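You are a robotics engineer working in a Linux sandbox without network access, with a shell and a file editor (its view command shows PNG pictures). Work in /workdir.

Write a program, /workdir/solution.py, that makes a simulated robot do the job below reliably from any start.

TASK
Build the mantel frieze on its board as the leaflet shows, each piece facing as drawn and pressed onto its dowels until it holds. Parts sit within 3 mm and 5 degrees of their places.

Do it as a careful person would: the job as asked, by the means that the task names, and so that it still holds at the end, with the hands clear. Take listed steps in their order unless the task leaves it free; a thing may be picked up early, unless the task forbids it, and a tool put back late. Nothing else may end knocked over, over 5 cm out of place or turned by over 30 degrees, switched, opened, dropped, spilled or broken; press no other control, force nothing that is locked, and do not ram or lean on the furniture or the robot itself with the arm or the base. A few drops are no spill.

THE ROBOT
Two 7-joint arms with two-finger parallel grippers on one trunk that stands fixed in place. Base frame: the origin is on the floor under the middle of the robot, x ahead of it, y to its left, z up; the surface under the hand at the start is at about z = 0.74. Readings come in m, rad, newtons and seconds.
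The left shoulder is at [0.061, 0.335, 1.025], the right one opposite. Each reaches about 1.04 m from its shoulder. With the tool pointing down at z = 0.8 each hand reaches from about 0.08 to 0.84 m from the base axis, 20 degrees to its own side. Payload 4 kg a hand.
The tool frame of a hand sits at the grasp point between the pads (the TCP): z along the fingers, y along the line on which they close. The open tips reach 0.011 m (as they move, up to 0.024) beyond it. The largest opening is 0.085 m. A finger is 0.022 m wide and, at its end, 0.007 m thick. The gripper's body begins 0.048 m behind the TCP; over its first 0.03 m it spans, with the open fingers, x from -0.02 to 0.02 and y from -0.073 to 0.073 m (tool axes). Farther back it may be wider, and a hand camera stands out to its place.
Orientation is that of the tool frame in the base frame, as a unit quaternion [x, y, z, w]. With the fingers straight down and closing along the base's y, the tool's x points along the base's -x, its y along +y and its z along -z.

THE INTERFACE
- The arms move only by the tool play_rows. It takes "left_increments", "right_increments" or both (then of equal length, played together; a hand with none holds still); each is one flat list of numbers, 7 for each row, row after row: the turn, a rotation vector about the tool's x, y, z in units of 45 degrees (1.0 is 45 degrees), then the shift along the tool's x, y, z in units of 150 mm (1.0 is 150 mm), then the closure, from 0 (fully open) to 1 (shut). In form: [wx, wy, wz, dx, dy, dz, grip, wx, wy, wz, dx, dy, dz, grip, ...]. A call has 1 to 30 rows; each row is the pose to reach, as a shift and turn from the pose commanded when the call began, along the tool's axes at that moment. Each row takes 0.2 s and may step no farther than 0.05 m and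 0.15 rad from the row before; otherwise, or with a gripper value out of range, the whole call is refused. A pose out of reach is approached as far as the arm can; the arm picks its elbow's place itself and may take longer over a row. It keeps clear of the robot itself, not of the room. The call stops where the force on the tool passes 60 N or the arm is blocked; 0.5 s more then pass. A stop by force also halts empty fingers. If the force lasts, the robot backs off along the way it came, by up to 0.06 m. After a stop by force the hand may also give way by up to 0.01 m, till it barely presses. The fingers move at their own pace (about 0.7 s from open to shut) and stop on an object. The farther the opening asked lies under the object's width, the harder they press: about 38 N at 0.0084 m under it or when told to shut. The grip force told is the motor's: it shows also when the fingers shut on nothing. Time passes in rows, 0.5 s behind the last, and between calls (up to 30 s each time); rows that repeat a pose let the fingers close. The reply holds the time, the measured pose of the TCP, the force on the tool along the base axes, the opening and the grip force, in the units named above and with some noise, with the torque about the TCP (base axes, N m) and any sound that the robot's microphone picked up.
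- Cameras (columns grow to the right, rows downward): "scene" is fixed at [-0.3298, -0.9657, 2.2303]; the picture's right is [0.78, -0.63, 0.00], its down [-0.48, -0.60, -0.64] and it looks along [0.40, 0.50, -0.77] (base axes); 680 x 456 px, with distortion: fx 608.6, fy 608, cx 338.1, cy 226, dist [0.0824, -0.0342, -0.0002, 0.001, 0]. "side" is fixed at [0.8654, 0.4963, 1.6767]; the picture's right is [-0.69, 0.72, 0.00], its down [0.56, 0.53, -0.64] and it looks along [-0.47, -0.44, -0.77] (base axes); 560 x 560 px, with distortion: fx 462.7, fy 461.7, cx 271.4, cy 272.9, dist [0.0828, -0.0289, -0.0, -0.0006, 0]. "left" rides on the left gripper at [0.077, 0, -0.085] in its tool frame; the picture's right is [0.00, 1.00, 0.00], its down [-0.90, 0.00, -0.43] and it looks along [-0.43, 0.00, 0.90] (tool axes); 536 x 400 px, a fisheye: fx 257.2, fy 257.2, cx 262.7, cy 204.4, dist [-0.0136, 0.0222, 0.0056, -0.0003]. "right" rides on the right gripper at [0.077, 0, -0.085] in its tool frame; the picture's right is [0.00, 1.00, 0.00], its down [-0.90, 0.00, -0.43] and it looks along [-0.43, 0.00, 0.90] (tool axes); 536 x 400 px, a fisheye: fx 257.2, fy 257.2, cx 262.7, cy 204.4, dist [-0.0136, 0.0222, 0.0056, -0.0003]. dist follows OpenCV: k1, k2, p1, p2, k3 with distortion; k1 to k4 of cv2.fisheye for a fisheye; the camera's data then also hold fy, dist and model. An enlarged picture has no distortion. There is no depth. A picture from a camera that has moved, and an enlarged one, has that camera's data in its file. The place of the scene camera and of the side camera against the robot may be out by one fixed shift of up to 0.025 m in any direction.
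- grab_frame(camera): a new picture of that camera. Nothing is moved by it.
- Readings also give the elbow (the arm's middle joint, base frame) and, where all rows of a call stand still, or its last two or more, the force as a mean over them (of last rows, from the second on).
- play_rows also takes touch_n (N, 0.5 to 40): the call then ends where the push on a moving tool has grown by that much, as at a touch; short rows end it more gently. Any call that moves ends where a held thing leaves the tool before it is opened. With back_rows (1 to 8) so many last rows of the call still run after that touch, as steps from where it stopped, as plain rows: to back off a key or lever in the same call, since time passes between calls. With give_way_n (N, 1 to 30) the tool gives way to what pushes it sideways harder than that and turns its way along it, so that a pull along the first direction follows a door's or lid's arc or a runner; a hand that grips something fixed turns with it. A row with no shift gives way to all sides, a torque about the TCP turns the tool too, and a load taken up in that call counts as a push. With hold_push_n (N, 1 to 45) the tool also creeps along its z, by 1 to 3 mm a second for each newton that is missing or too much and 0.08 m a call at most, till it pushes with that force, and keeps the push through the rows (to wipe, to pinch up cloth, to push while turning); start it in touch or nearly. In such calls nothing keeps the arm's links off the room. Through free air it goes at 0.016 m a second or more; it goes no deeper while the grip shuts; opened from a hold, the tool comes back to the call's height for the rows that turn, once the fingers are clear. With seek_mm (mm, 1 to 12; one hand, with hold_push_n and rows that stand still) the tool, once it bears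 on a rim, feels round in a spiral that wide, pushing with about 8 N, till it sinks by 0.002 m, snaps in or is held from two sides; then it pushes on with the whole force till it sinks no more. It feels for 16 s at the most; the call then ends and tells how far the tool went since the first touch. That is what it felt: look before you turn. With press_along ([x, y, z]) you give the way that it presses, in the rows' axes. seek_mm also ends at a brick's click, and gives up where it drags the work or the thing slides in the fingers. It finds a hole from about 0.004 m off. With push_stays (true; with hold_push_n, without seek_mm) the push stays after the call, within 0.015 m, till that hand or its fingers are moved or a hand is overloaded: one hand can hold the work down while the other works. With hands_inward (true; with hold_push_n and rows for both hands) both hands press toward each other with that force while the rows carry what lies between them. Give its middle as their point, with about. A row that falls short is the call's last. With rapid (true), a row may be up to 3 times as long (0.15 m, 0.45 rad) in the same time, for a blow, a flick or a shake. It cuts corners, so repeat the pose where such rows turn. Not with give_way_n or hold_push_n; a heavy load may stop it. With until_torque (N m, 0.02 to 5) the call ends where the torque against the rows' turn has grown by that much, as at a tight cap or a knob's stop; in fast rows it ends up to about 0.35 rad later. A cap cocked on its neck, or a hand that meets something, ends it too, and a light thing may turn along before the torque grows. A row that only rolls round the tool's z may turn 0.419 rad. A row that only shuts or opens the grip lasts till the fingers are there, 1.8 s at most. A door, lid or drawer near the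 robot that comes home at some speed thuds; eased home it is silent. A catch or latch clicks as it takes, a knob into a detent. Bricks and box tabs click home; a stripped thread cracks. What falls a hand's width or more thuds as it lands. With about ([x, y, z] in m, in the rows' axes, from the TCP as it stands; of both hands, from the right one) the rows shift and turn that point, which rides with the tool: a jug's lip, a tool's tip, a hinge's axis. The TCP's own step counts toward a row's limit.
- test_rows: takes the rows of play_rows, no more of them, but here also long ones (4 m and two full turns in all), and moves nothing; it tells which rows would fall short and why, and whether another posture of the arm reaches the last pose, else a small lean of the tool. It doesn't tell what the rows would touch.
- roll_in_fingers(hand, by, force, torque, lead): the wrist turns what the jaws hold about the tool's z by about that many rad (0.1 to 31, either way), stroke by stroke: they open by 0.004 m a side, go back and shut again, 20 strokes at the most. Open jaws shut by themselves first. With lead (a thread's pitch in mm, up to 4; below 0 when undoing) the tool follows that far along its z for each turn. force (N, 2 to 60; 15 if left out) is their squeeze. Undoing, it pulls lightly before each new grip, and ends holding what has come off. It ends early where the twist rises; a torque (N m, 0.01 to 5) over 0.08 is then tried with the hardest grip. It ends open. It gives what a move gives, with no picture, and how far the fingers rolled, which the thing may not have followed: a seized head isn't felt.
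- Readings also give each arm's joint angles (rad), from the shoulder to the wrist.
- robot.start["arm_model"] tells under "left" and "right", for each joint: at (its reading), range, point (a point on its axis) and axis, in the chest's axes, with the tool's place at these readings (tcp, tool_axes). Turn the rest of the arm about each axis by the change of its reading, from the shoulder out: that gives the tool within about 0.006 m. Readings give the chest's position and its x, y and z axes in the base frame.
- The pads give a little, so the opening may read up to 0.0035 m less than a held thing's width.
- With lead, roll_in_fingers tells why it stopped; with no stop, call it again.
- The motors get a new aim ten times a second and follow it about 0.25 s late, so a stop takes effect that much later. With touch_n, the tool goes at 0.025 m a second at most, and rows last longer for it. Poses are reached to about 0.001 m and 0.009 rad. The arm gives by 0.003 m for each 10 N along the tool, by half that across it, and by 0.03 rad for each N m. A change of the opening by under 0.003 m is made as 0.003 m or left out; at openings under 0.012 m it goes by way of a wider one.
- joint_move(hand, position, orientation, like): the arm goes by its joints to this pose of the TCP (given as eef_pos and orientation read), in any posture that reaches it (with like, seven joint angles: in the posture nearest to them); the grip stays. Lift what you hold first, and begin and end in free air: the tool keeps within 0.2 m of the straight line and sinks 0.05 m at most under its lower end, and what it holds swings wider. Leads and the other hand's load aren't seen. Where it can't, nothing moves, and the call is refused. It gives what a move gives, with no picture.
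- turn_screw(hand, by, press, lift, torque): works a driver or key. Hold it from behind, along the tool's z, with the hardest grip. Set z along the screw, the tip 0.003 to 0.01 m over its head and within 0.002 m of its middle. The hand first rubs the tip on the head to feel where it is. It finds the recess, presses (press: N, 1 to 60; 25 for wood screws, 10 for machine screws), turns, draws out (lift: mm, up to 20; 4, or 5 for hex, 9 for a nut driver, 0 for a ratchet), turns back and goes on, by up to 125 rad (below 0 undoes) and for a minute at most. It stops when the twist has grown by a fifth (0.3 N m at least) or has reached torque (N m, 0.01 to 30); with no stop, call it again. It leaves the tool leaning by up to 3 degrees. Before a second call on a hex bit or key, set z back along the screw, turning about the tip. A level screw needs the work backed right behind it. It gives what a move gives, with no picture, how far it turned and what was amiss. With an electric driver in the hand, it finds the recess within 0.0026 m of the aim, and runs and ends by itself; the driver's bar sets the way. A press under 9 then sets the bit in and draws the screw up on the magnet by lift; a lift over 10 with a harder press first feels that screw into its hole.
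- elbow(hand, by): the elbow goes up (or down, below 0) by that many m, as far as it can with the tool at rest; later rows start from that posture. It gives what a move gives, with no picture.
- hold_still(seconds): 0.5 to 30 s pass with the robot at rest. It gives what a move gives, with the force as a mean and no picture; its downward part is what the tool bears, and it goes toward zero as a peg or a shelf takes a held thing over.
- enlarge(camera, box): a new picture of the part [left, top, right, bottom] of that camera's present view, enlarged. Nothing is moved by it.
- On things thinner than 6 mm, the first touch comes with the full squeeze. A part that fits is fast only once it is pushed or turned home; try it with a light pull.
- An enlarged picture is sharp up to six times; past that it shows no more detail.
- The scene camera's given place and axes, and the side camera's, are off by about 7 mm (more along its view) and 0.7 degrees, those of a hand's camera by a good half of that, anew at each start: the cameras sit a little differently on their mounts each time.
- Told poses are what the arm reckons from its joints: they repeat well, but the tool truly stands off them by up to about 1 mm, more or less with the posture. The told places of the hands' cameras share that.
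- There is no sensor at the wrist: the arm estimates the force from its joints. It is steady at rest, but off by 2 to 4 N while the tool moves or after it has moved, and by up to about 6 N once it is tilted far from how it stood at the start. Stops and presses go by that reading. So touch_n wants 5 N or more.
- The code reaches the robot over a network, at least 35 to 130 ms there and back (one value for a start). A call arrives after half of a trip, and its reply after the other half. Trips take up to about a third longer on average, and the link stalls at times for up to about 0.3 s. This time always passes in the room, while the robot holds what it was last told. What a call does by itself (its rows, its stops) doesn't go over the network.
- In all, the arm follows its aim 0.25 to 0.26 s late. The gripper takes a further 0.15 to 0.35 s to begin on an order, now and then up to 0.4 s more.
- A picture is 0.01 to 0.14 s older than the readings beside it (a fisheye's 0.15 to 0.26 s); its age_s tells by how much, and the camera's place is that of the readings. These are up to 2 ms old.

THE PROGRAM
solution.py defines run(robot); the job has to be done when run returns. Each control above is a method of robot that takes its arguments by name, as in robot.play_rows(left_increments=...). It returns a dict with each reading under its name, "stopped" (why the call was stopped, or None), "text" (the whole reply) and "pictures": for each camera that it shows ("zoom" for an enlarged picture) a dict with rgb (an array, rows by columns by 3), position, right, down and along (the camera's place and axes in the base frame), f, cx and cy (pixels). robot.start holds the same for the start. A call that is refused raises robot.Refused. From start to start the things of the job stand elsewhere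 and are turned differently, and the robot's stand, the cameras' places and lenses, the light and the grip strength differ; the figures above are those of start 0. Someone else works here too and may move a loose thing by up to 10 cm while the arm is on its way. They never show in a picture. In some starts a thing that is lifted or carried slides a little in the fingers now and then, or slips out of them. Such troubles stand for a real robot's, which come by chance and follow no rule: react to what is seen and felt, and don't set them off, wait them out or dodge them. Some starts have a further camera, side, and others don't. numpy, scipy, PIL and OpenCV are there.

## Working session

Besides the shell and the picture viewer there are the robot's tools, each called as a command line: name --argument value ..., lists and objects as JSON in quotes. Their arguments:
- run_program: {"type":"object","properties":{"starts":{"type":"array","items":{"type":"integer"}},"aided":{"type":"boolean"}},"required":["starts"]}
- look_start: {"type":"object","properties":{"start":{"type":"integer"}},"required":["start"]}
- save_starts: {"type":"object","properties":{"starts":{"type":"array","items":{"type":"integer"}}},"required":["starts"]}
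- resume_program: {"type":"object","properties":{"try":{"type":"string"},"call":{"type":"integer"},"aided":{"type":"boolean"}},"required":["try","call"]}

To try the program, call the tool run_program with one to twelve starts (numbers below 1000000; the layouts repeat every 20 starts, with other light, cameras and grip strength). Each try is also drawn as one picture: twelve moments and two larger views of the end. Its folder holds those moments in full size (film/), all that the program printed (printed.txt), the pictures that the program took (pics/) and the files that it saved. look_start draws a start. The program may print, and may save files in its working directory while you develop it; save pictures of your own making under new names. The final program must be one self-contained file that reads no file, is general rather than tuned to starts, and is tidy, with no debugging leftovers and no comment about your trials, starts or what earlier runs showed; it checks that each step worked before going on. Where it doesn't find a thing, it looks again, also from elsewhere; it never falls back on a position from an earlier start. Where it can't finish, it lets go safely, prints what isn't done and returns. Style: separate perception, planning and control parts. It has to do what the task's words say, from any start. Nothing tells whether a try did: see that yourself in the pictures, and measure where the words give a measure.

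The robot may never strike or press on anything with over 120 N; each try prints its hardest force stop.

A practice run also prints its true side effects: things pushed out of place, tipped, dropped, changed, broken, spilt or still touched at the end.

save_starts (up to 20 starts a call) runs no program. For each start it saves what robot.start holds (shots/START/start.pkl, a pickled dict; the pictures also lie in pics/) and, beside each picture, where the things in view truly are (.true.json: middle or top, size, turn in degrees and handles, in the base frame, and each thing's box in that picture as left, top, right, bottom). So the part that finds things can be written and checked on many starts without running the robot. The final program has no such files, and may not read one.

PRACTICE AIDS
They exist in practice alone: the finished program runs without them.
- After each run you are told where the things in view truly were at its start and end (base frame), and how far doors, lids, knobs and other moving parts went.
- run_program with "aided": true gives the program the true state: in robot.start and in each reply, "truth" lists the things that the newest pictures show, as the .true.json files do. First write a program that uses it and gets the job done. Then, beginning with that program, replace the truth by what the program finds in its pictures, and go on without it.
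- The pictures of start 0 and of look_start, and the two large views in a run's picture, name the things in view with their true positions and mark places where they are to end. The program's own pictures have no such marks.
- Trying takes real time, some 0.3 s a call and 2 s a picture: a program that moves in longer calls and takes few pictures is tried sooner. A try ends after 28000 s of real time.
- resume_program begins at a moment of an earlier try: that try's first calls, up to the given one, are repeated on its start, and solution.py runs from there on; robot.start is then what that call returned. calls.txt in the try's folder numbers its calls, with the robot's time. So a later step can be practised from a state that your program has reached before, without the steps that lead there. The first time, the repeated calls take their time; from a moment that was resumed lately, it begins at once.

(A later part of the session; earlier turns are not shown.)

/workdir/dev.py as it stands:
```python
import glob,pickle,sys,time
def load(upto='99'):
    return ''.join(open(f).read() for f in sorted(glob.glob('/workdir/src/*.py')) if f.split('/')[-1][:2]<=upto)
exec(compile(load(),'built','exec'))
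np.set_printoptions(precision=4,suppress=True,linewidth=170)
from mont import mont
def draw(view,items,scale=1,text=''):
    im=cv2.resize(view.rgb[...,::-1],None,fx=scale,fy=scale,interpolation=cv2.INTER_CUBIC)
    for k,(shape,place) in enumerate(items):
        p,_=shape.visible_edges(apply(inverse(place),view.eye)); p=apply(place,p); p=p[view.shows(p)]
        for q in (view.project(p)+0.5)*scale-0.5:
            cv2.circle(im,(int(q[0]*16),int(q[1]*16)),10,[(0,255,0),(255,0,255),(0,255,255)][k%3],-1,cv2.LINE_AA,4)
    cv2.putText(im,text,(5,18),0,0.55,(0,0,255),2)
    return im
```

View /workdir/v/a.png

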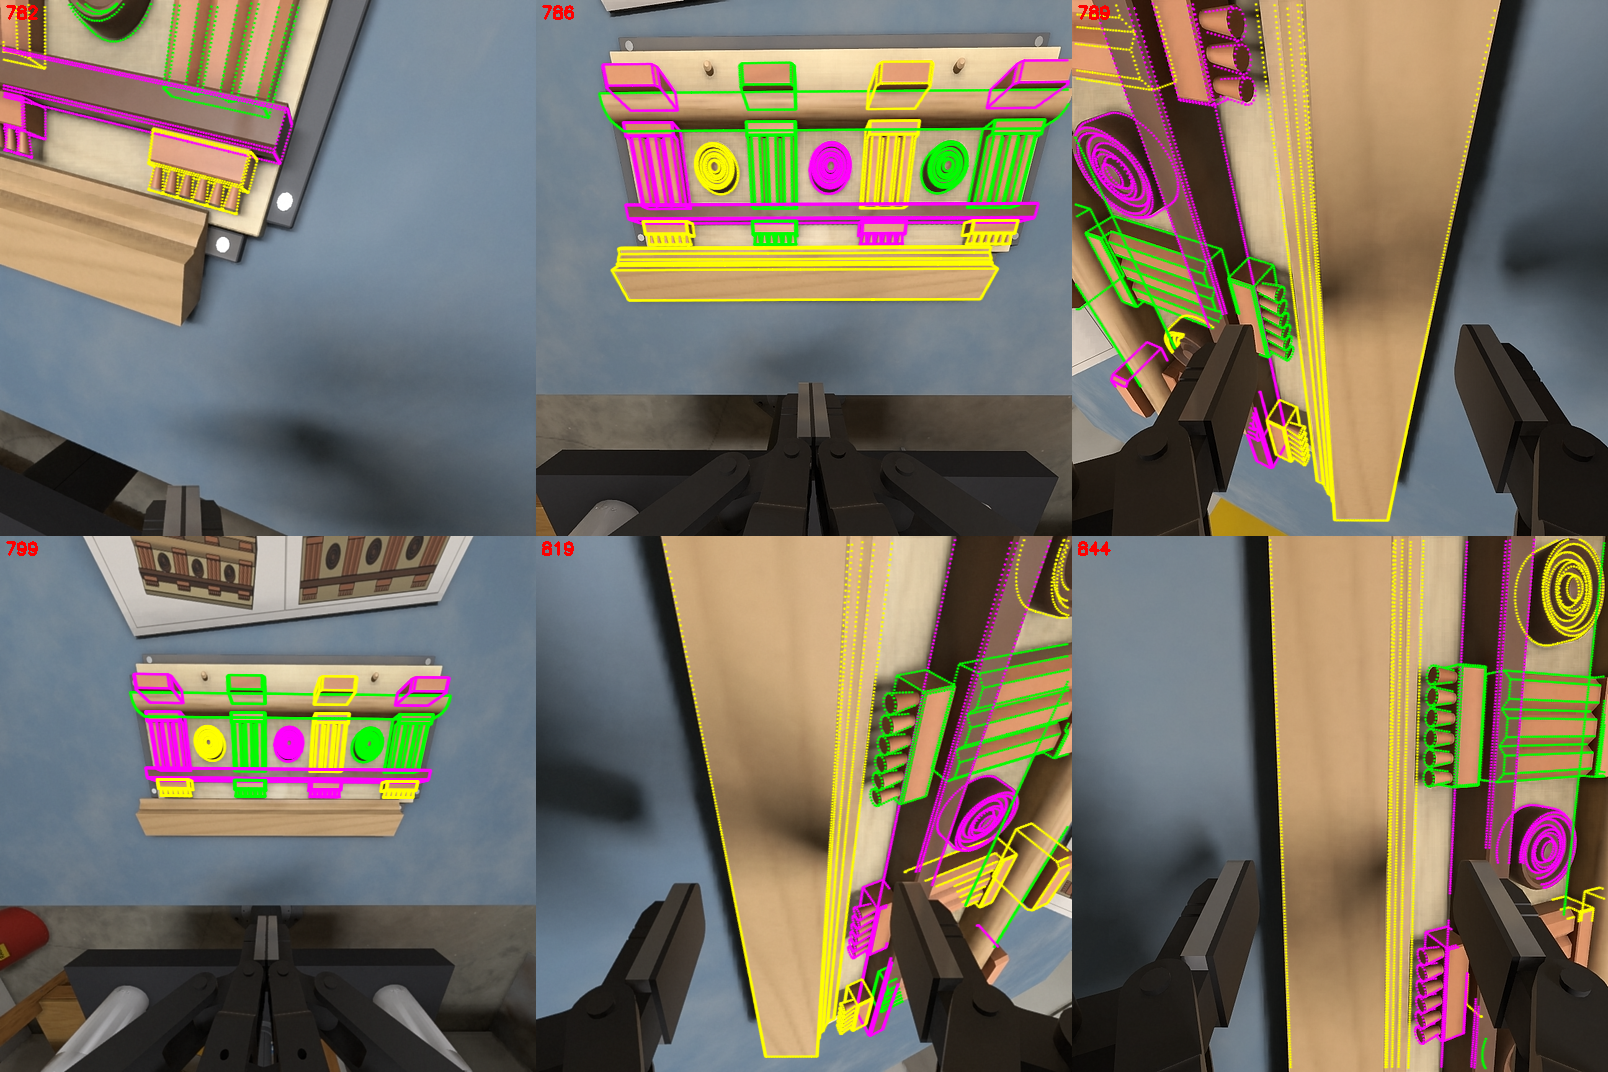

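```bash
cd /workdir && python3 rv.py 052_start134 "[499,502,511,513,515,517]" 1; cat rv.py; ls runs/052_start134/film
```

```text
from dev import *
def load_run(run):
    V=[]; f=open(f'runs/{run}/views.pkl','rb')
    while f.peek(1):
        d=pickle.load(f); V+=d if isinstance(d,list) else [d]
    return {d['call']:d for d in V}
def scene_from(st):
    sc=Scene(); sc.table_height,sc.table_outline,sc.board,sc.stand=st['scene']
    for k,T,score,slot,holds,insp,*rest in st['pieces']:
        p=Piece(LEAFLET_ORDER[k],T,score); p.slot=None if slot is None else p.kind.slots[slot]; p.holds=holds; p.askew=bool(rest and rest[0]); sc.pieces.append(p)
    return sc
def view_from(d):
    arms={a['name']:a for a in d['state']['arms']}; a=arms[d['arm']]; o=arms['left' if d['arm']=='right' else 'right']
    bl=[(d['tool'],Convex(box_corners(*b)),1*MM) for b in hand_boxes(a['width'])[:7]]+[(o['pose'],Convex(box_corners(*b)),1*MM) for b in hand_boxes(o['width'])]
    v=View(dict(rgb=cv2.imdecode(d['jpg'],1),f=d['f'],cx=d['cx'],cy=d['cy']),d['camera'],bl); v.tool=d['tool']; v.warmth-=a['table_warmth']; v.arm=a
    return v
def tw(T): return ' '.join(f'{v:.1f}' for v in to_twist(T)*[1e3,1e3,1e3,57.3,57.3,57.3])
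if __name__=='__main__':
    R=load_run(sys.argv[1]); ims=[]
    for c in eval(sys.argv[2]):
        d=R[c]; v=view_from(d); sc=scene_from(d['state'])
        ims.append(draw(v,[(p.kind.shape,p.pose) for p in sc.pieces] if len(sys.argv)>3 else [],text=str(c)))
    mont(ims,'v/a.png',min(3,len(ims)),1 if len(ims)<7 else 0.8)
00_0s.png
01_50s.png
02_100s.png
03_195s.png
04_280s.png
05_415s.png
06_575s.png
07_793s.png
08_1066s.png
09_1328s.png
10_1587s.png
11_1823s.png
```

View /workdir/v/a.png

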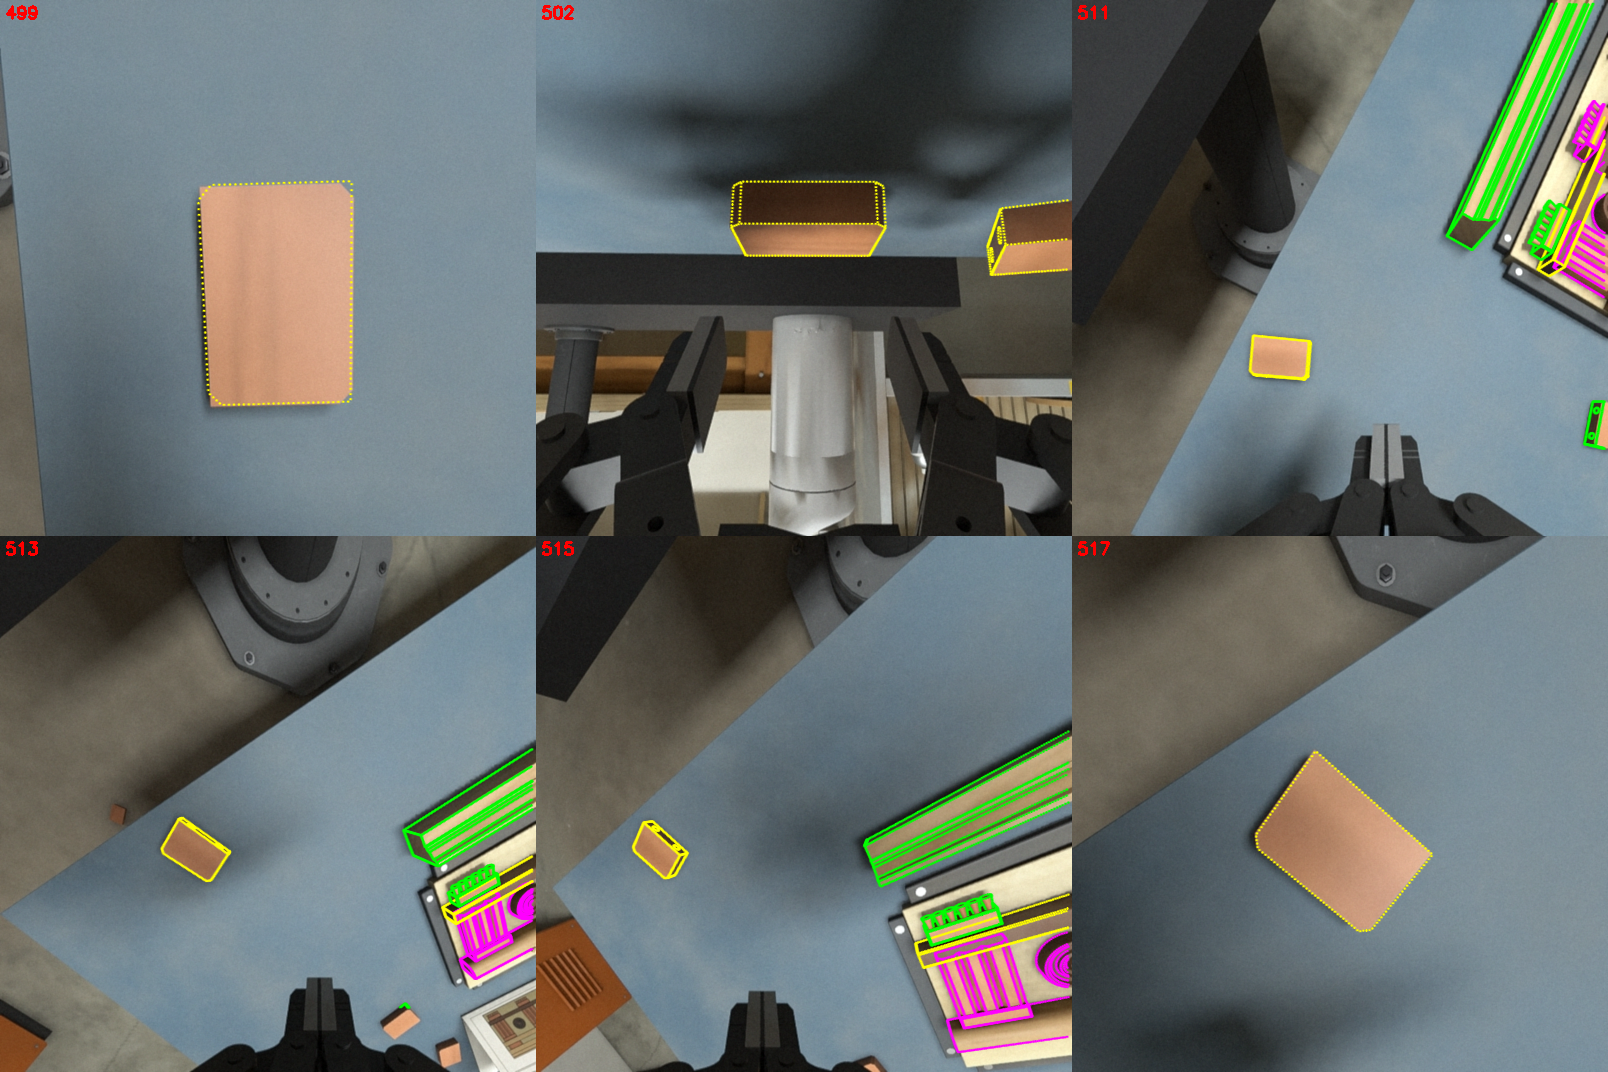

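View /workdir/runs/052_start134/film.png

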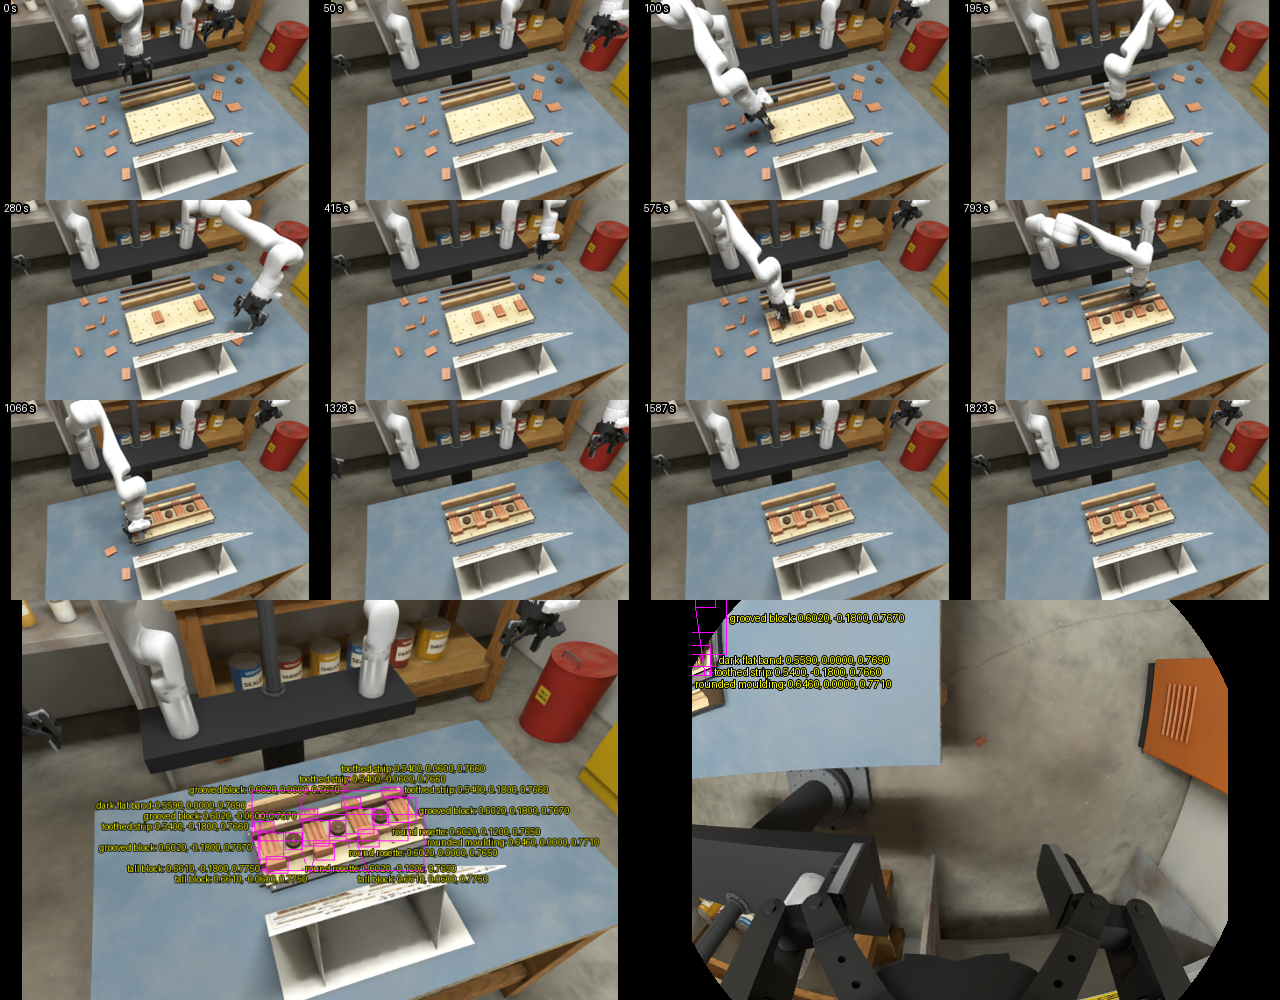

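```bash
cd /workdir && cat src/70_job.py
```

```text
# ======================================================================================
# Control, part 2: moving about, and looking
# ======================================================================================

class Scout:
    """Moves the hands through free air, and uses their cameras to learn the scene."""

    SURVEY = ((0.40, 0.47, 0, -8), (0.40, 0.18, 0, -8),         # the camera's x and y; yaw, pitch
              (0.66, 0.10, 180, -12), (0.66, 0.50, 180, -12))
    SURVEY_HEIGHT = 1.16
    WIDE = box_corners((-0.75, -1.0, 1), (0.75, 0.55, 1))        # in the camera's frame
    CALIBRATION = ((170, 0, 0.11), (80, -15, 0.13), (0, 0, 0.13),    # yaw, pitch; y on the board
                   (0, -25, 0.03), (0, 22, 0.05))
    SLANT = 1.1     # of the line of sight to a strip's end or side
    EASY_POSTURE = (-0.8, 0.4, 0.0, 1.9, 0.0, 1.1, 0.0)

    def __init__(self, body, scene, planner):
        self.body, self.scene, self.planner = body, scene, planner

    def go(self, arm, goal, tolerance=5 * MM):
        arrived = self.body.play(arm, self.planner.route(arm, goal) + [goal] * 2)
        miss = to_twist(inverse(goal) @ arm.pose)
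        if not arrived or max(np.linalg.norm(miss[:3]), 0.1 * np.linalg.norm(miss[3:])) > tolerance:
            self.planner.failures.append((arm, goal))
            raise Setback(f"the {arm.name} hand did not get to its pose")

    def park(self, arm):
        if np.linalg.norm(arm.aim[:3, 3] - arm.home[:3, 3]) > 0.03:
            self.go(arm, arm.home, 0.03)

    def make_ready(self, arm):
        """Clear the other arm out of the way, and unwind this one if its shoulder has flipped."""
        if not self.body.other(arm).load:
            self.park(self.body.other(arm))
        if not arm.load and (np.abs(arm.joints[[0, 2]]).max() > 2.2 or arm.joints[1] < -0.3):
            self.park(arm)
            self.body.change_posture(arm, self.EASY_POSTURE)

    def take_viewpoint(self, arms, target, distance, sight=-EZ, **wishes):
        """Bring the camera of the arm that suits best to look at the target; returns that arm."""
        for reach in distance * np.array([1, 1.4, 2]):
            choices = [(*self.planner.viewpoint(arm, target, reach, sight, **wishes), arm) for arm in arms]
            _, tool, arm = min(choices, key=lambda choice: choice[0])
            if tool is not None:
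                self.make_ready(arm)
                self.go(arm, tool, 0.02)
                return arm
        raise Setback("there is no pose to look from")

    def look_at(self, target, distance, field, sight=-EZ, **wishes):
        """A picture of the field, which is a set of points round the target."""
        return self.body.look(self.take_viewpoint(self.body.arms, target, distance, sight, **wishes), field)

    def survey(self, nudge):
        """Wide pictures of the whole table, as {arm: views}."""
        views = {arm: [] for arm in self.body.arms}
        for arm in self.body.arms:
            self.make_ready(arm)
            arm.opening = MAX_OPENING       # shut fingers would hide the middle of the picture
            for x, y, yaw, pitch in self.SURVEY:
                tool = hand_pose((0, 0, 0), yaw * DEG, pitch * DEG)
                tool[:3, 3] = np.add((x, y * arm.side, self.SURVEY_HEIGHT), nudge) - (tool @ arm.mount)[:3, 3]
                self.go(arm, arm.reach.pulled_in(tool), 0.03)
                views[arm].append(self.body.look_ahead(arm, self.WIDE, 4 * MM))
            change = table_warmth(views[arm])
            arm.table_warmth += change
            for view in views[arm]:
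                view.warmth -= change
        return views

    def calibrate(self, arm):
        """Find how the camera truly sits on the hand, from pictures of the board's dowels."""
        views, fits = [], []
        for yaw, pitch, y in self.CALIBRATION:
            board = self.scene.board
            target = board[:3, 3] + EY * y * arm.side
            attitude = hand_pose((0, 0, 0), yaw * DEG * arm.side, pitch * DEG)
            self.take_viewpoint([arm], target, 0.21, attitude[:3, :3] @ CLEAR_SIGHT, attitude=attitude)
            view = self.body.look(arm, target + box_corners((-0.1, -0.1, 0), (0.1, 0.1, 0)))
            fit = fit_board(view, [board] if fits else [board, board @ turn(EZ, np.pi)])
            if fit:
                views.append(view)
                fits.append(fit)
                self.scene.board = shift(*board[:3, 3]) @ turn(EZ, heading(fit.pose))
        if len(fits) < 4:
            raise Setback("the board's dowels did not show")
        mount, board, scatter = solve_mount(views, fits, arm.mount, self.scene.board)
        if scatter > 2:
            raise Setback("the pictures of the board did not agree")
        arm.mount, arm.board = mount, board

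    def take_bearings(self, nudge):
        """Learn the whole scene; the nudge shifts the survey's viewpoints."""
        scene, survey = self.scene, self.survey(nudge)
        views = [view for arm_views in survey.values() for view in arm_views]
        overview = Overview(views, scene.table_height)
        scene.board = overview.board()
        if scene.board is None:
            raise Setback("the board was not found")
        scene.stand = overview.stand(scene.board)
        if not scene.stand:
            raise Setback("the leaflet's stand was not found")
        for arm in self.body.arms[::-1]:
            self.calibrate(arm)
            for view in survey[arm]:
                view.camera = view.tool @ arm.mount
        middle = np.mean([arm.board[:3, 3] for arm in self.body.arms], 0)
        scene.board = shift(*middle) @ turn(EZ, heading(arm.board))
        scene.table_height = middle[2] - BOARD_THICKNESS * MM
        overview = Overview(views, scene.table_height)
        scene.table_outline = overview.table_outline()
        scene.stand = overview.stand(scene.board) or scene.stand
        refresh(scene, views, scene.table_outline.min(0), scene.table_outline.max(0))

    def survey_again(self, nudge):
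        scene, views = self.scene, [view for arm_views in self.survey(nudge).values() for view in arm_views]
        doubted = [piece for piece in scene.loose if scene.surplus(piece.kind) > 0]
        refresh(scene, views, scene.table_outline.min(0), scene.table_outline.max(0), doubted)
        scene.blocked, scene.is_stale = [], False

    def whole_view(self, piece, border=0.025):
        """A picture of the piece with a border round it, and the corners of that field."""
        corners = apply(piece.pose, box_corners(piece.kind.low - border, piece.kind.high + border))
        if piece.kind.is_long:
            return self.look_at(piece.middle, 0.275 + border, corners, wide=piece.pose[:3, 1]), corners
        return self.look_at(piece.middle, 0.175 + border, corners), corners

    def easiest(self, spots):
        """Points, each with the level direction it faces, in order of how easy they are to look at."""
        def effort(spot):
            point, sight = spot[0], -EZ - self.SLANT * spot[1]
            return min(self.planner.viewpoint(arm, point, 0.19, sight)[0] for arm in self.body.arms)

        return sorted(spots, key=effort)

    def look_aslant(self, point, outward):
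        field = point + box_corners((-0.035,) * 3, (0.035,) * 3)
        return self.look_at(point, 0.19, field, -EZ - self.SLANT * outward)

    def ends(self, strip):
        along = unit(strip.pose[:3, 1] * (1, 1, 0))
        return self.easiest([(strip.middle + way * strip.kind.high[1], way) for way in (along, -along)])

    def find_holes(self, band, view):
        """Learn which face of the band has the holes: from the view at hand, or else from its sides."""
        if read_holes(self.scene, view, band):
            return
        along, across = band.pose[:3, 1], unit(np.cross(EZ, band.pose[:3, 1]))
        spots = [(band.middle + y * MM * along, way) for _, y in BAND.holes for way in (across, -across)]
        for spot in self.easiest(spots):
            if read_holes(self.scene, self.look_aslant(*spot), band):
                return

    def read_strip(self, strip, view):
        """Learn which strip this is, how it lies and which way it faces."""
        for end in self.ends(strip):
            if read_profile(self.scene, strip, self.look_aslant(*end), [view]) > 0.9:
                break
        if strip.kind is BAND:
            self.find_holes(strip, view)

    def inspect(self, piece):
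        """Identify a piece on the table anew from close by; returns what is found in its stead."""
        scene, (view, corners) = self.scene, self.whole_view(piece)
        low, high = corners.min(0)[:2] - 0.03, corners.max(0)[:2] + 0.03
        found = refresh(scene, [view], low, high, [piece])
        found = [new for new in found if new.distance_to(piece.middle) < 0.01]
        for new in found:
            if new.kind.is_long:
                self.read_strip(new, view)
            new.inspected = True
        if any(scene.surplus(kind) < 0 for kind in scene.wanted(True)):
            refresh(scene, [view], low, high)       # two strips side by side may have been taken for one
        return [new for new in found if new in scene.pieces]

    def look_round(self, point, radius, sights):
        """Pictures, along each of these lines of sight, of the table round this point."""
        point = np.r_[point[:2], self.scene.table_height + 0.012]
        field = point + box_corners((-radius, -radius, 0), (radius, radius, 0))
        return [self.look_at(point, 2 * radius, field, sight) for sight in sights]

    def seek(self, lost):
        """Look for a piece that has been moved, or has fallen, near where it was."""
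        self.scene.forget([lost])
        if lost.kind.is_long:
            self.seek_strip(lost)
        else:
            views = self.look_round(lost.middle, 0.15, [(0, 0.35, -1), (0.35, 0, -1), (0, -0.35, -1)])
            search(self.scene, views, lost.kind, lost.middle, 0.15)

    def seek_strip(self, lost):
        """A strip that does not lie free on the table is made out from one of its ends."""
        scene, kind = self.scene, lost.kind
        lost.pose = kind.settled(lost.pose, scene.table_height)
        view, corners = self.whole_view(lost, 0.08)
        found = refresh(scene, [view], corners.min(0)[:2], corners.max(0)[:2])
        strips = [piece for piece in found if piece.kind.is_long]
        if any(gap_round(scene, piece) > 5 * MM for piece in strips):
            return
        scene.forget(found)
        guesses = filter(None, [along_fresh_edge(scene, view, lost), (strips or [lost])[0]])
        for end, outward in (end for guess in guesses for end in self.ends(guess)):
            views = self.look_round(end, 0.11, [-EZ - ahead * outward + aside * np.cross(EZ, outward)
                                                for ahead, aside in ((0.3, 0.35), (0.8, 0), (0.3, -0.35))])
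            piece = add_fallen(scene, views, kind, end, outward)
            if piece:
                break
        else:
            scene.pieces += strips
            return
        if piece.askew:
            views.append(self.whole_view(piece)[0])
            rough, piece.pose = piece.pose, fit_freely(scene, views, piece, 4 * MM, end).pose
            if not is_possible(scene, piece):
                piece.pose = rough
            if kind is BAND:
                self.find_holes(piece, views[-1])

    def search_further(self, kind):
        """Look for a piece that the scene lacks: each step of this generator looks somewhere else."""
        yield self.survey_again((0.03, 0, -0.02))
        for x, y in ((0.04, 0), (-0.06, 0), (-0.16, 0)) if kind.is_long else ((0, 0.17), (0, 0), (0, -0.17)):
            yield self.seek(Piece(kind, self.scene.board @ shift(x, y)))
        yield self.survey_again((-0.03, 0.04, -0.04))

    def candidates(self, kind):
        """The likeliest loose pieces of this kind, or else those that may have been taken for another."""
        loose = sorted(self.scene.loose, key=lambda piece: -piece.score)
        return ([piece for piece in loose if piece.kind is kind][:len(self.scene.free_slots(kind))]
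                or [piece for piece in loose if piece.kind.is_long == kind.is_long
                    and self.scene.surplus(piece.kind) > 0 and not piece.inspected and not piece.askew])

    def find(self, kind, near):
        """A loose piece of this kind that has just been seen from close by, or None."""
        searches = self.search_further(kind)
        for _ in range(30):
            if not self.candidates(kind) and not any(self.candidates(kind) for _ in searches):
                break
            piece = min(self.candidates(kind),
                        key=lambda piece: (not piece.askew, np.linalg.norm(piece.middle - near)))
            if piece.askew and piece.inspected:
                piece.inspected = False     # whatever is done next may shift it
                return piece
            found = [] if piece.askew else self.inspect(piece)
            for new in found:
                if new.kind is kind:
                    return new
            if not found:
                self.seek(piece)
        return None

    def review(self):
        """Look the frieze over; returns the pieces that the pictures do not show in their places."""
        scene, views = self.scene, []
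        for y, sight in ((0.14, (0.45, -0.5, -1)), (0, (-0.15, 0, -1)), (-0.14, (0.45, 0.5, -1))):
            target = apply(scene.board, (0, y, 0.02))
            field = target + box_corners((-0.1, -0.1, 0), (0.1, 0.1, 0))
            views.append(tied_to_board(scene, self.look_at(target, 0.22, field, sight), scene.board, target))
        return [piece for piece in scene.placed if not is_in_place(scene, views, piece)]


# ======================================================================================
# Control, part 3: handling one piece
# ======================================================================================

class Handler:
    """Picks a piece up, sets it down or onto its dowels, and presses it home."""

    CLOSE = box_corners((-0.7, -0.65, 1), (0.7, 0.65, 1))        # in the camera's frame
    HOVER = 35 * MM
    OVER_DOWELS = (DOWEL_HEIGHT + 2.5) * MM
    SEATED = 3.5 * MM           # a piece that has dropped onto its dowels stands lower than this
    ASIDE = 2.5 * MM            # a piece comes down this much farther from its neighbours
    GIVE = 0.15 * MM            # by this much the hand gives way to each newton from the side
    PRESS_FORCE = 42.0

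    def __init__(self, body, scene, planner, scout):
        self.body, self.scene, self.planner, self.scout = body, scene, planner, scout

    def over(self, tool):
        """The pose that the fingers come down from: above, and square to the line they close on."""
        return shift(*self.HOVER * unit(EZ - tool[2, 1] * tool[:3, 1])) @ tool

    def approach(self, arm, tool, width):
        self.scout.make_ready(arm)
        arm.opening = min(width + FINGER_SLACK, MAX_OPENING)
< truncated lines 287-374 >
...hift(*(piece.middle - apply(goal, piece.kind.middle))[:2]) @ goal
        self.release(arm)

    def pass_on(self, move):
        """Carry the load to where the other hand takes it, and draw back."""
        giver, taker, piece = move.arm, move.onward.arm, move.piece
        self.carry(giver, move.goal)
        self.sight_load(giver, False, may_have_slid=True)
        tool = piece.pose @ move.onward.hold
        self.scout.make_ready(taker)
        taker.opening = min(move.onward.width + FINGER_SLACK, MAX_OPENING)
        self.scout.go(taker, tool @ STAND_OFF)
        try:
            self.body.glide(taker, tool @ shift(z=-self.HOVER), rest=0)
            self.grasp(taker, piece, tool, move.onward.width)
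        finally:
            idle = giver if taker.load else taker
            idle.load = None
            self.body.set_fingers(idle, max(idle.opening, idle.width + FINGER_SLACK))
            self.body.glide(idle, idle.aim @ STAND_OFF, step=0.012)
        self.scout.park(giver)

    def empty(self, arm):
        """Get rid of whatever is between the fingers: a load is left on a free part of the table."""
        piece = arm.load
        if piece:
            self.body.set_fingers(arm, 0.0)
            piece.pose = arm.pose @ inverse(arm.hold)
            if arm.width > 6 * MM:
                self.scout.make_ready(arm)
                goal = self.planner.resting_place(arm)
                if goal is not None:
                    self.scout.go(arm, shift(z=self.HOVER) @ goal @ arm.hold, 0.01)
                self.body.glide(arm, shift(z=-self.HOVER - 0.015) @ arm.aim, step=0.005, touch_n=7)
                piece.pose = arm.pose @ inverse(arm.hold)
            arm.load = None
        if arm.opening == 0 and arm.width > 3 * MM:
            self.release(arm)

    def hole_offsets(self, piece, place):
        """How far the piece's holes stand from where they would be at that place, in its axes."""
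        holes = np.c_[piece.kind.holes * MM, np.zeros(len(piece.kind.holes))]
        return apply(inverse(place) @ piece.pose, holes) - holes

    def line_up(self, arm, goal, observer):
        """Bring the holes of the load, which has just been sighted, to where they are at the goal."""
        for _ in range(3):
            self.shift_load(arm, goal)
            if not observer:
                return
            self.sight_load(arm, True, observer)
            if np.abs(self.hole_offsets(arm.load, goal)[:, :2]).max() < 0.6 * MM:
                return

    def slide_on(self, arm, goal):
        """Lower the load onto its dowels.  Where it sticks, give way to the side and wriggle it."""
        tare, tool = arm.force, shift(z=-1 * MM) @ goal @ inverse(arm.load.pose) @ arm.aim
        self.body.glide(arm, tool, step=0.008, touch_n=14, pressing=True)
        for radius in (0.5 * MM, 1.0 * MM):
            height = arm.pose[2, 3] - tool[2, 3]
            if height < self.SEATED + 1 * MM:
                break
            middle = shift(*(arm.force - tare)[:2] * self.GIVE, max(height - 6.5 * MM, 0)) @ tool
            wriggle = [shift(*point) @ middle for point in circle(radius, 6)]
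            self.body.play(arm, [middle, *wriggle, middle, middle], pressing=True)
        self.ease_off(arm)
        self.check_load(arm)

    def insert(self, move):
        """Bring the load over its dowels by eye, and slide it onto them."""
        scene, arm, piece = self.scene, move.arm, move.arm.load
        kind, place = piece.kind, inverse(scene.board) @ move.goal

        def over(height, aside=0.0):
            return scene.board @ shift(x=aside * kind.away, z=height) @ place

        beside = [other.kind.high[2] for other in scene.placed if abs(other.slot[0, 3] - place[0, 3]) < 0.045]
        clear = max(beside, default=DOWEL_HEIGHT * MM) + 0.014
        self.carry(arm, over(clear, self.ASIDE))
        observer = self.body.other(arm) if kind.is_long else None
        if observer:
            end = apply(over(0.02), (0, 0.2 * observer.side * np.sign(move.goal[1, 1]), 0))
            self.scout.take_viewpoint([observer], end, 0.19, (0.3 * -kind.away, -0.6 * observer.side, -1))
        self.sight_load(arm, True, observer, may_have_slid=True)
        self.shift_load(arm, over(clear, self.ASIDE), rest=0)
        self.shift_load(arm, over(self.OVER_DOWELS, self.ASIDE), touch_n=10)
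        if self.hole_offsets(piece, over(self.OVER_DOWELS))[:, 2].min() > 5 * MM:
            raise Setback(f"the {kind.name} met something on its way down to the dowels")
        self.sight_load(arm, True, observer)
        self.body.snapped = False
        for _ in range(4):
            if self.planner.clearance(arm, over(0)[None])[0] < -0.5 * MM:
                raise Setback(f"the {kind.name} has slid too far in the fingers")
            self.line_up(arm, over(self.OVER_DOWELS), observer)
            self.slide_on(arm, over(0))
            if self.is_seated(arm, place, observer) or not self.draw_off(arm, place, observer):
                break
        else:
            self.planner.failures.append((arm, over(0) @ arm.hold))
            raise Setback(f"the {kind.name} does not go onto its dowels")
        piece.slot, piece.pose = move.slot, scene.board @ move.slot
        self.release(arm)

    def is_seated(self, arm, place, observer):
        """Whether the load sits low on the dowels of this place on the board."""
        if self.body.snapped:
            return True
        self.sight_load(arm, True, observer)
        offsets = np.abs(self.hole_offsets(arm.load, self.scene.board @ place)).max(0)
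        return self.body.snapped or (offsets[2] < self.SEATED and offsets[:2].max() < 4 * MM)

    def draw_off(self, arm, place, observer):
        """Raise the load just clear of its dowels.  If it clings to them, lower it and return False."""
        height = self.hole_offsets(arm.load, self.scene.board @ place)[:, 2].min()
        self.body.glide(arm, shift(z=np.clip(self.OVER_DOWELS - height, 2 * MM, 6 * MM)) @ arm.aim)
        view = self.sight_load(arm, True, observer)
        height = self.hole_offsets(arm.load, self.scene.board @ place)[:, 2].min()
        rise = board_rise(self.scene, view, arm.board, arm.load.middle, height)
        clings = rise > 2.5 * MM or height - rise < self.SEATED
        if clings:
            self.body.glide(arm, shift(z=-max(rise, 0)) @ arm.pose, step=0.002, pressing=True)
        return not clings

    def point_at(self, arm, tool):
        """Shut the fingers in free air, and bring them just over this pose."""
        self.scout.make_ready(arm)
        if arm.opening > 0:
            self.body.glide(arm, self.planner.clear_above(arm), rest=0)
            self.body.set_fingers(arm, 0.0)
        self.scout.go(arm, shift(z=0.008) @ tool)

    def pull(self, move):
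        """Pinch a piece that cannot be lifted where it lies, and slide it over the table."""
        arm, way = move.arm, move.goal @ inverse(move.start)
        self.body.glide(arm, self.reach_for(move), step=0.005, touch_n=9)
        self.body.set_fingers(arm, 0.0)
        self.body.glide(arm, shift(z=2 * MM) @ way @ arm.aim, step=0.005, touch_n=20)
        move.piece.pose = arm.pose @ inverse(move.hold)
        self.body.set_fingers(arm, move.width + FINGER_SLACK)
        self.body.glide(arm, self.over(arm.aim), step=0.008)

    def drag(self, piece):
        """Bear lightly on a piece that cannot be gripped where it lies, and slide it over the table."""
        choice = self.planner.drag(piece)
        if choice is None:
            raise Setback(f"there is no way to bring the {piece.kind.name} to its place")
        arm, tool, way = choice
        self.point_at(arm, tool)
        self.body.glide(arm, shift(z=-0.008) @ tool, step=0.004, touch_n=6)
        bearing = shift(z=-2.5 * MM) @ arm.pose
        stroke = straight(bearing, way @ bearing, 0.006)
        self.body.play(arm, [bearing, bearing, *stroke, stroke[-1]], pressing=True)
        self.body.glide(arm, shift(z=self.HOVER) @ arm.aim, step=0.012)
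        piece.pose = way @ piece.pose

    def push(self, arm, tool):
        """Bear down at this pose with growing force; True if the piece is heard or felt to be home."""
        body = self.body
        body.glide(arm, shift(z=4 * MM) @ tool)
        tare, force = arm.force, np.zeros(3)
        lean_on = np.array([0, 0, -3.0 * MM])
        while body.glide(arm, shift(*lean_on) @ tool, step=0.004, pressing=True) and not body.snapped:
            force = arm.force - tare
            if force[2] > self.PRESS_FORCE or lean_on[2] < -0.04:
                break
            deeper = np.clip((self.PRESS_FORCE + 3 - force[2]) * 0.4, 2, 5) * MM
            lean_on += np.r_[force[:2] * self.GIVE, -deeper]
        is_down = force[2] > self.PRESS_FORCE and abs(arm.pose[2, 3] - tool[2, 3]) < 2.5 * MM
        body.glide(arm, shift(z=0.012) @ tool, step=0.01, rest=1)
        return is_down or body.snapped

    def press(self, piece):
        """Press a piece that sits on its dowels: in the middle, and if need be toward its ends."""
        reach = 0.8 * np.abs(piece.kind.holes).max(0) * MM
        is_home = []
        for offset in (0 * reach, reach, -reach):
            choice = None if self.body.snapped else self.planner.press_pose(piece, offset)
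            if choice:
                self.point_at(*choice)
                is_home.append(self.push(*choice))
        piece.holds = self.body.snapped or any(is_home[-1:])
        if not piece.holds:
            piece.slot = None
            raise Setback(f"the {piece.kind.name} does not go home")


# ======================================================================================
# The job
# ======================================================================================

class Job:
    """Works through the leaflet, one step at a time, and recovers from setbacks."""

    PATIENCE = 30       # steps for one piece

    def __init__(self, robot):
        self.body, self.scene = Body(robot), Scene()
        self.planner = Planner(self.scene, self.body.arms)
        self.scout = Scout(self.body, self.scene, self.planner)
        self.handler = Handler(self.body, self.scene, self.planner, self.scout)
        self.focus = np.array([0.5, 0.0, 0.75])     # where a piece was last taken or left
        self.piece = None                           # the piece in work
        self.failed_picks = 0                       # in a row

    def missing(self):
        """The kinds of the pieces that do not yet hold on the board, in the leaflet's order."""
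        done = [piece.kind for piece in self.scene.pieces if piece.holds]
        return [kind for kind in LEAFLET_ORDER for _ in range(len(kind.slots) - done.count(kind))]

    def move_one(self, kind):
        """Bring a piece of this kind onto its dowels or one stage nearer to them, or make room for it."""
        piece = self.scout.find(kind, self.focus)
        if piece is None:
            raise GiveUp(f"no {kind.name} is to be found")
        self.focus = piece.middle
        move = self.planner.next_move(piece) or self.planner.handover(piece) or self.make_room(piece)
        if move is None or self.failed_picks >= 4:
            self.piece, self.failed_picks = piece, 0
            self.dislodge(piece)
            return
        self.piece = move.piece
        self.failed_picks += 1
        self.handler.pick(move)
        self.failed_picks = 0
        if move.onward:
            self.handler.pass_on(move)
            move = move.onward
        if move.slot is None:
            self.handler.set_down(move.arm, move.goal)
            self.focus = piece.middle
        else:
            self.handler.insert(move)

    def make_room(self, piece):
        """A move that takes a neighbour away from a piece that the fingers cannot get at, or None."""
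        for neighbour in self.planner.crowding(piece):
            for other in [neighbour] if neighbour.askew else self.scout.inspect(neighbour):
                move = self.planner.move_aside(other, piece)
                if move:
                    return move
        return None

    def dislodge(self, piece):
        """Slide a piece that cannot be picked up where it lies."""
        move = self.planner.pull(piece)
        if move:
            self.handler.pull(move)
        else:
            self.handler.drag(piece)

    def recover(self):
        """After a setback: empty the hands, and look for the piece that was in work."""
        for arm in self.body.arms:
            self.handler.empty(arm)
        piece, self.piece = self.piece, None
        if piece and piece.slot is None:
            self.focus = piece.middle
            self.scout.seek(piece)

    def step(self, attempt):
        unpressed = [piece for piece in self.scene.placed if not piece.holds]
        if self.scene.table_outline is None:
            self.scout.take_bearings(np.array([0.02, 0.02, -0.01]) * (attempt % 4))
        elif unpressed:
            self.piece = unpressed[0]
            self.handler.press(self.piece)
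        elif self.scene.is_stale:
            self.scout.survey_again((0, 0, 0))
        else:
            self.move_one(self.missing()[0])
        self.piece = None

    def fit_next(self):
        """Work on until one more piece holds."""
        count, trouble = len(self.missing()), None
        for attempt in range(self.PATIENCE):
            try:
                if trouble:
                    self.recover()
                self.step(attempt)
                trouble = None
            except TROUBLES as setback:
                trouble = setback
            if len(self.missing()) < count:
                return
        raise GiveUp(trouble or f"the {self.missing()[0].name} gets no nearer to its place")

    def build(self):
        """Fit every piece, look the whole over, and tell how it stands."""
        while self.missing():
            self.fit_next()
        try:
            doubted = ", ".join(piece.kind.name for piece in self.scout.review())
        except TROUBLES as setback:
            return f"Every piece was pressed home, but a last look failed: {setback}."
        if doubted:
            return f"Every piece was pressed home, but a last look did not show these in place: {doubted}."
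        return "The frieze is built: every piece holds, and is seen in its place."

    def clear_hands(self):
        for arm in sorted(self.body.arms, key=lambda arm: arm.load is None):
            for _ in range(3):
                try:
                    self.handler.empty(arm)
                    self.scout.park(arm)
                    break
                except TROUBLES as setback:
                    print(f"While clearing the hands: {setback}.")


def run(robot):
    job = Job(robot)
    try:
        print(job.build())
    except GiveUp as reason:
        missing = ", ".join(kind.name for kind in job.missing())
        print(f"Not finished: {reason}. Still to be fitted: {missing}.")
    job.clear_hands()
```

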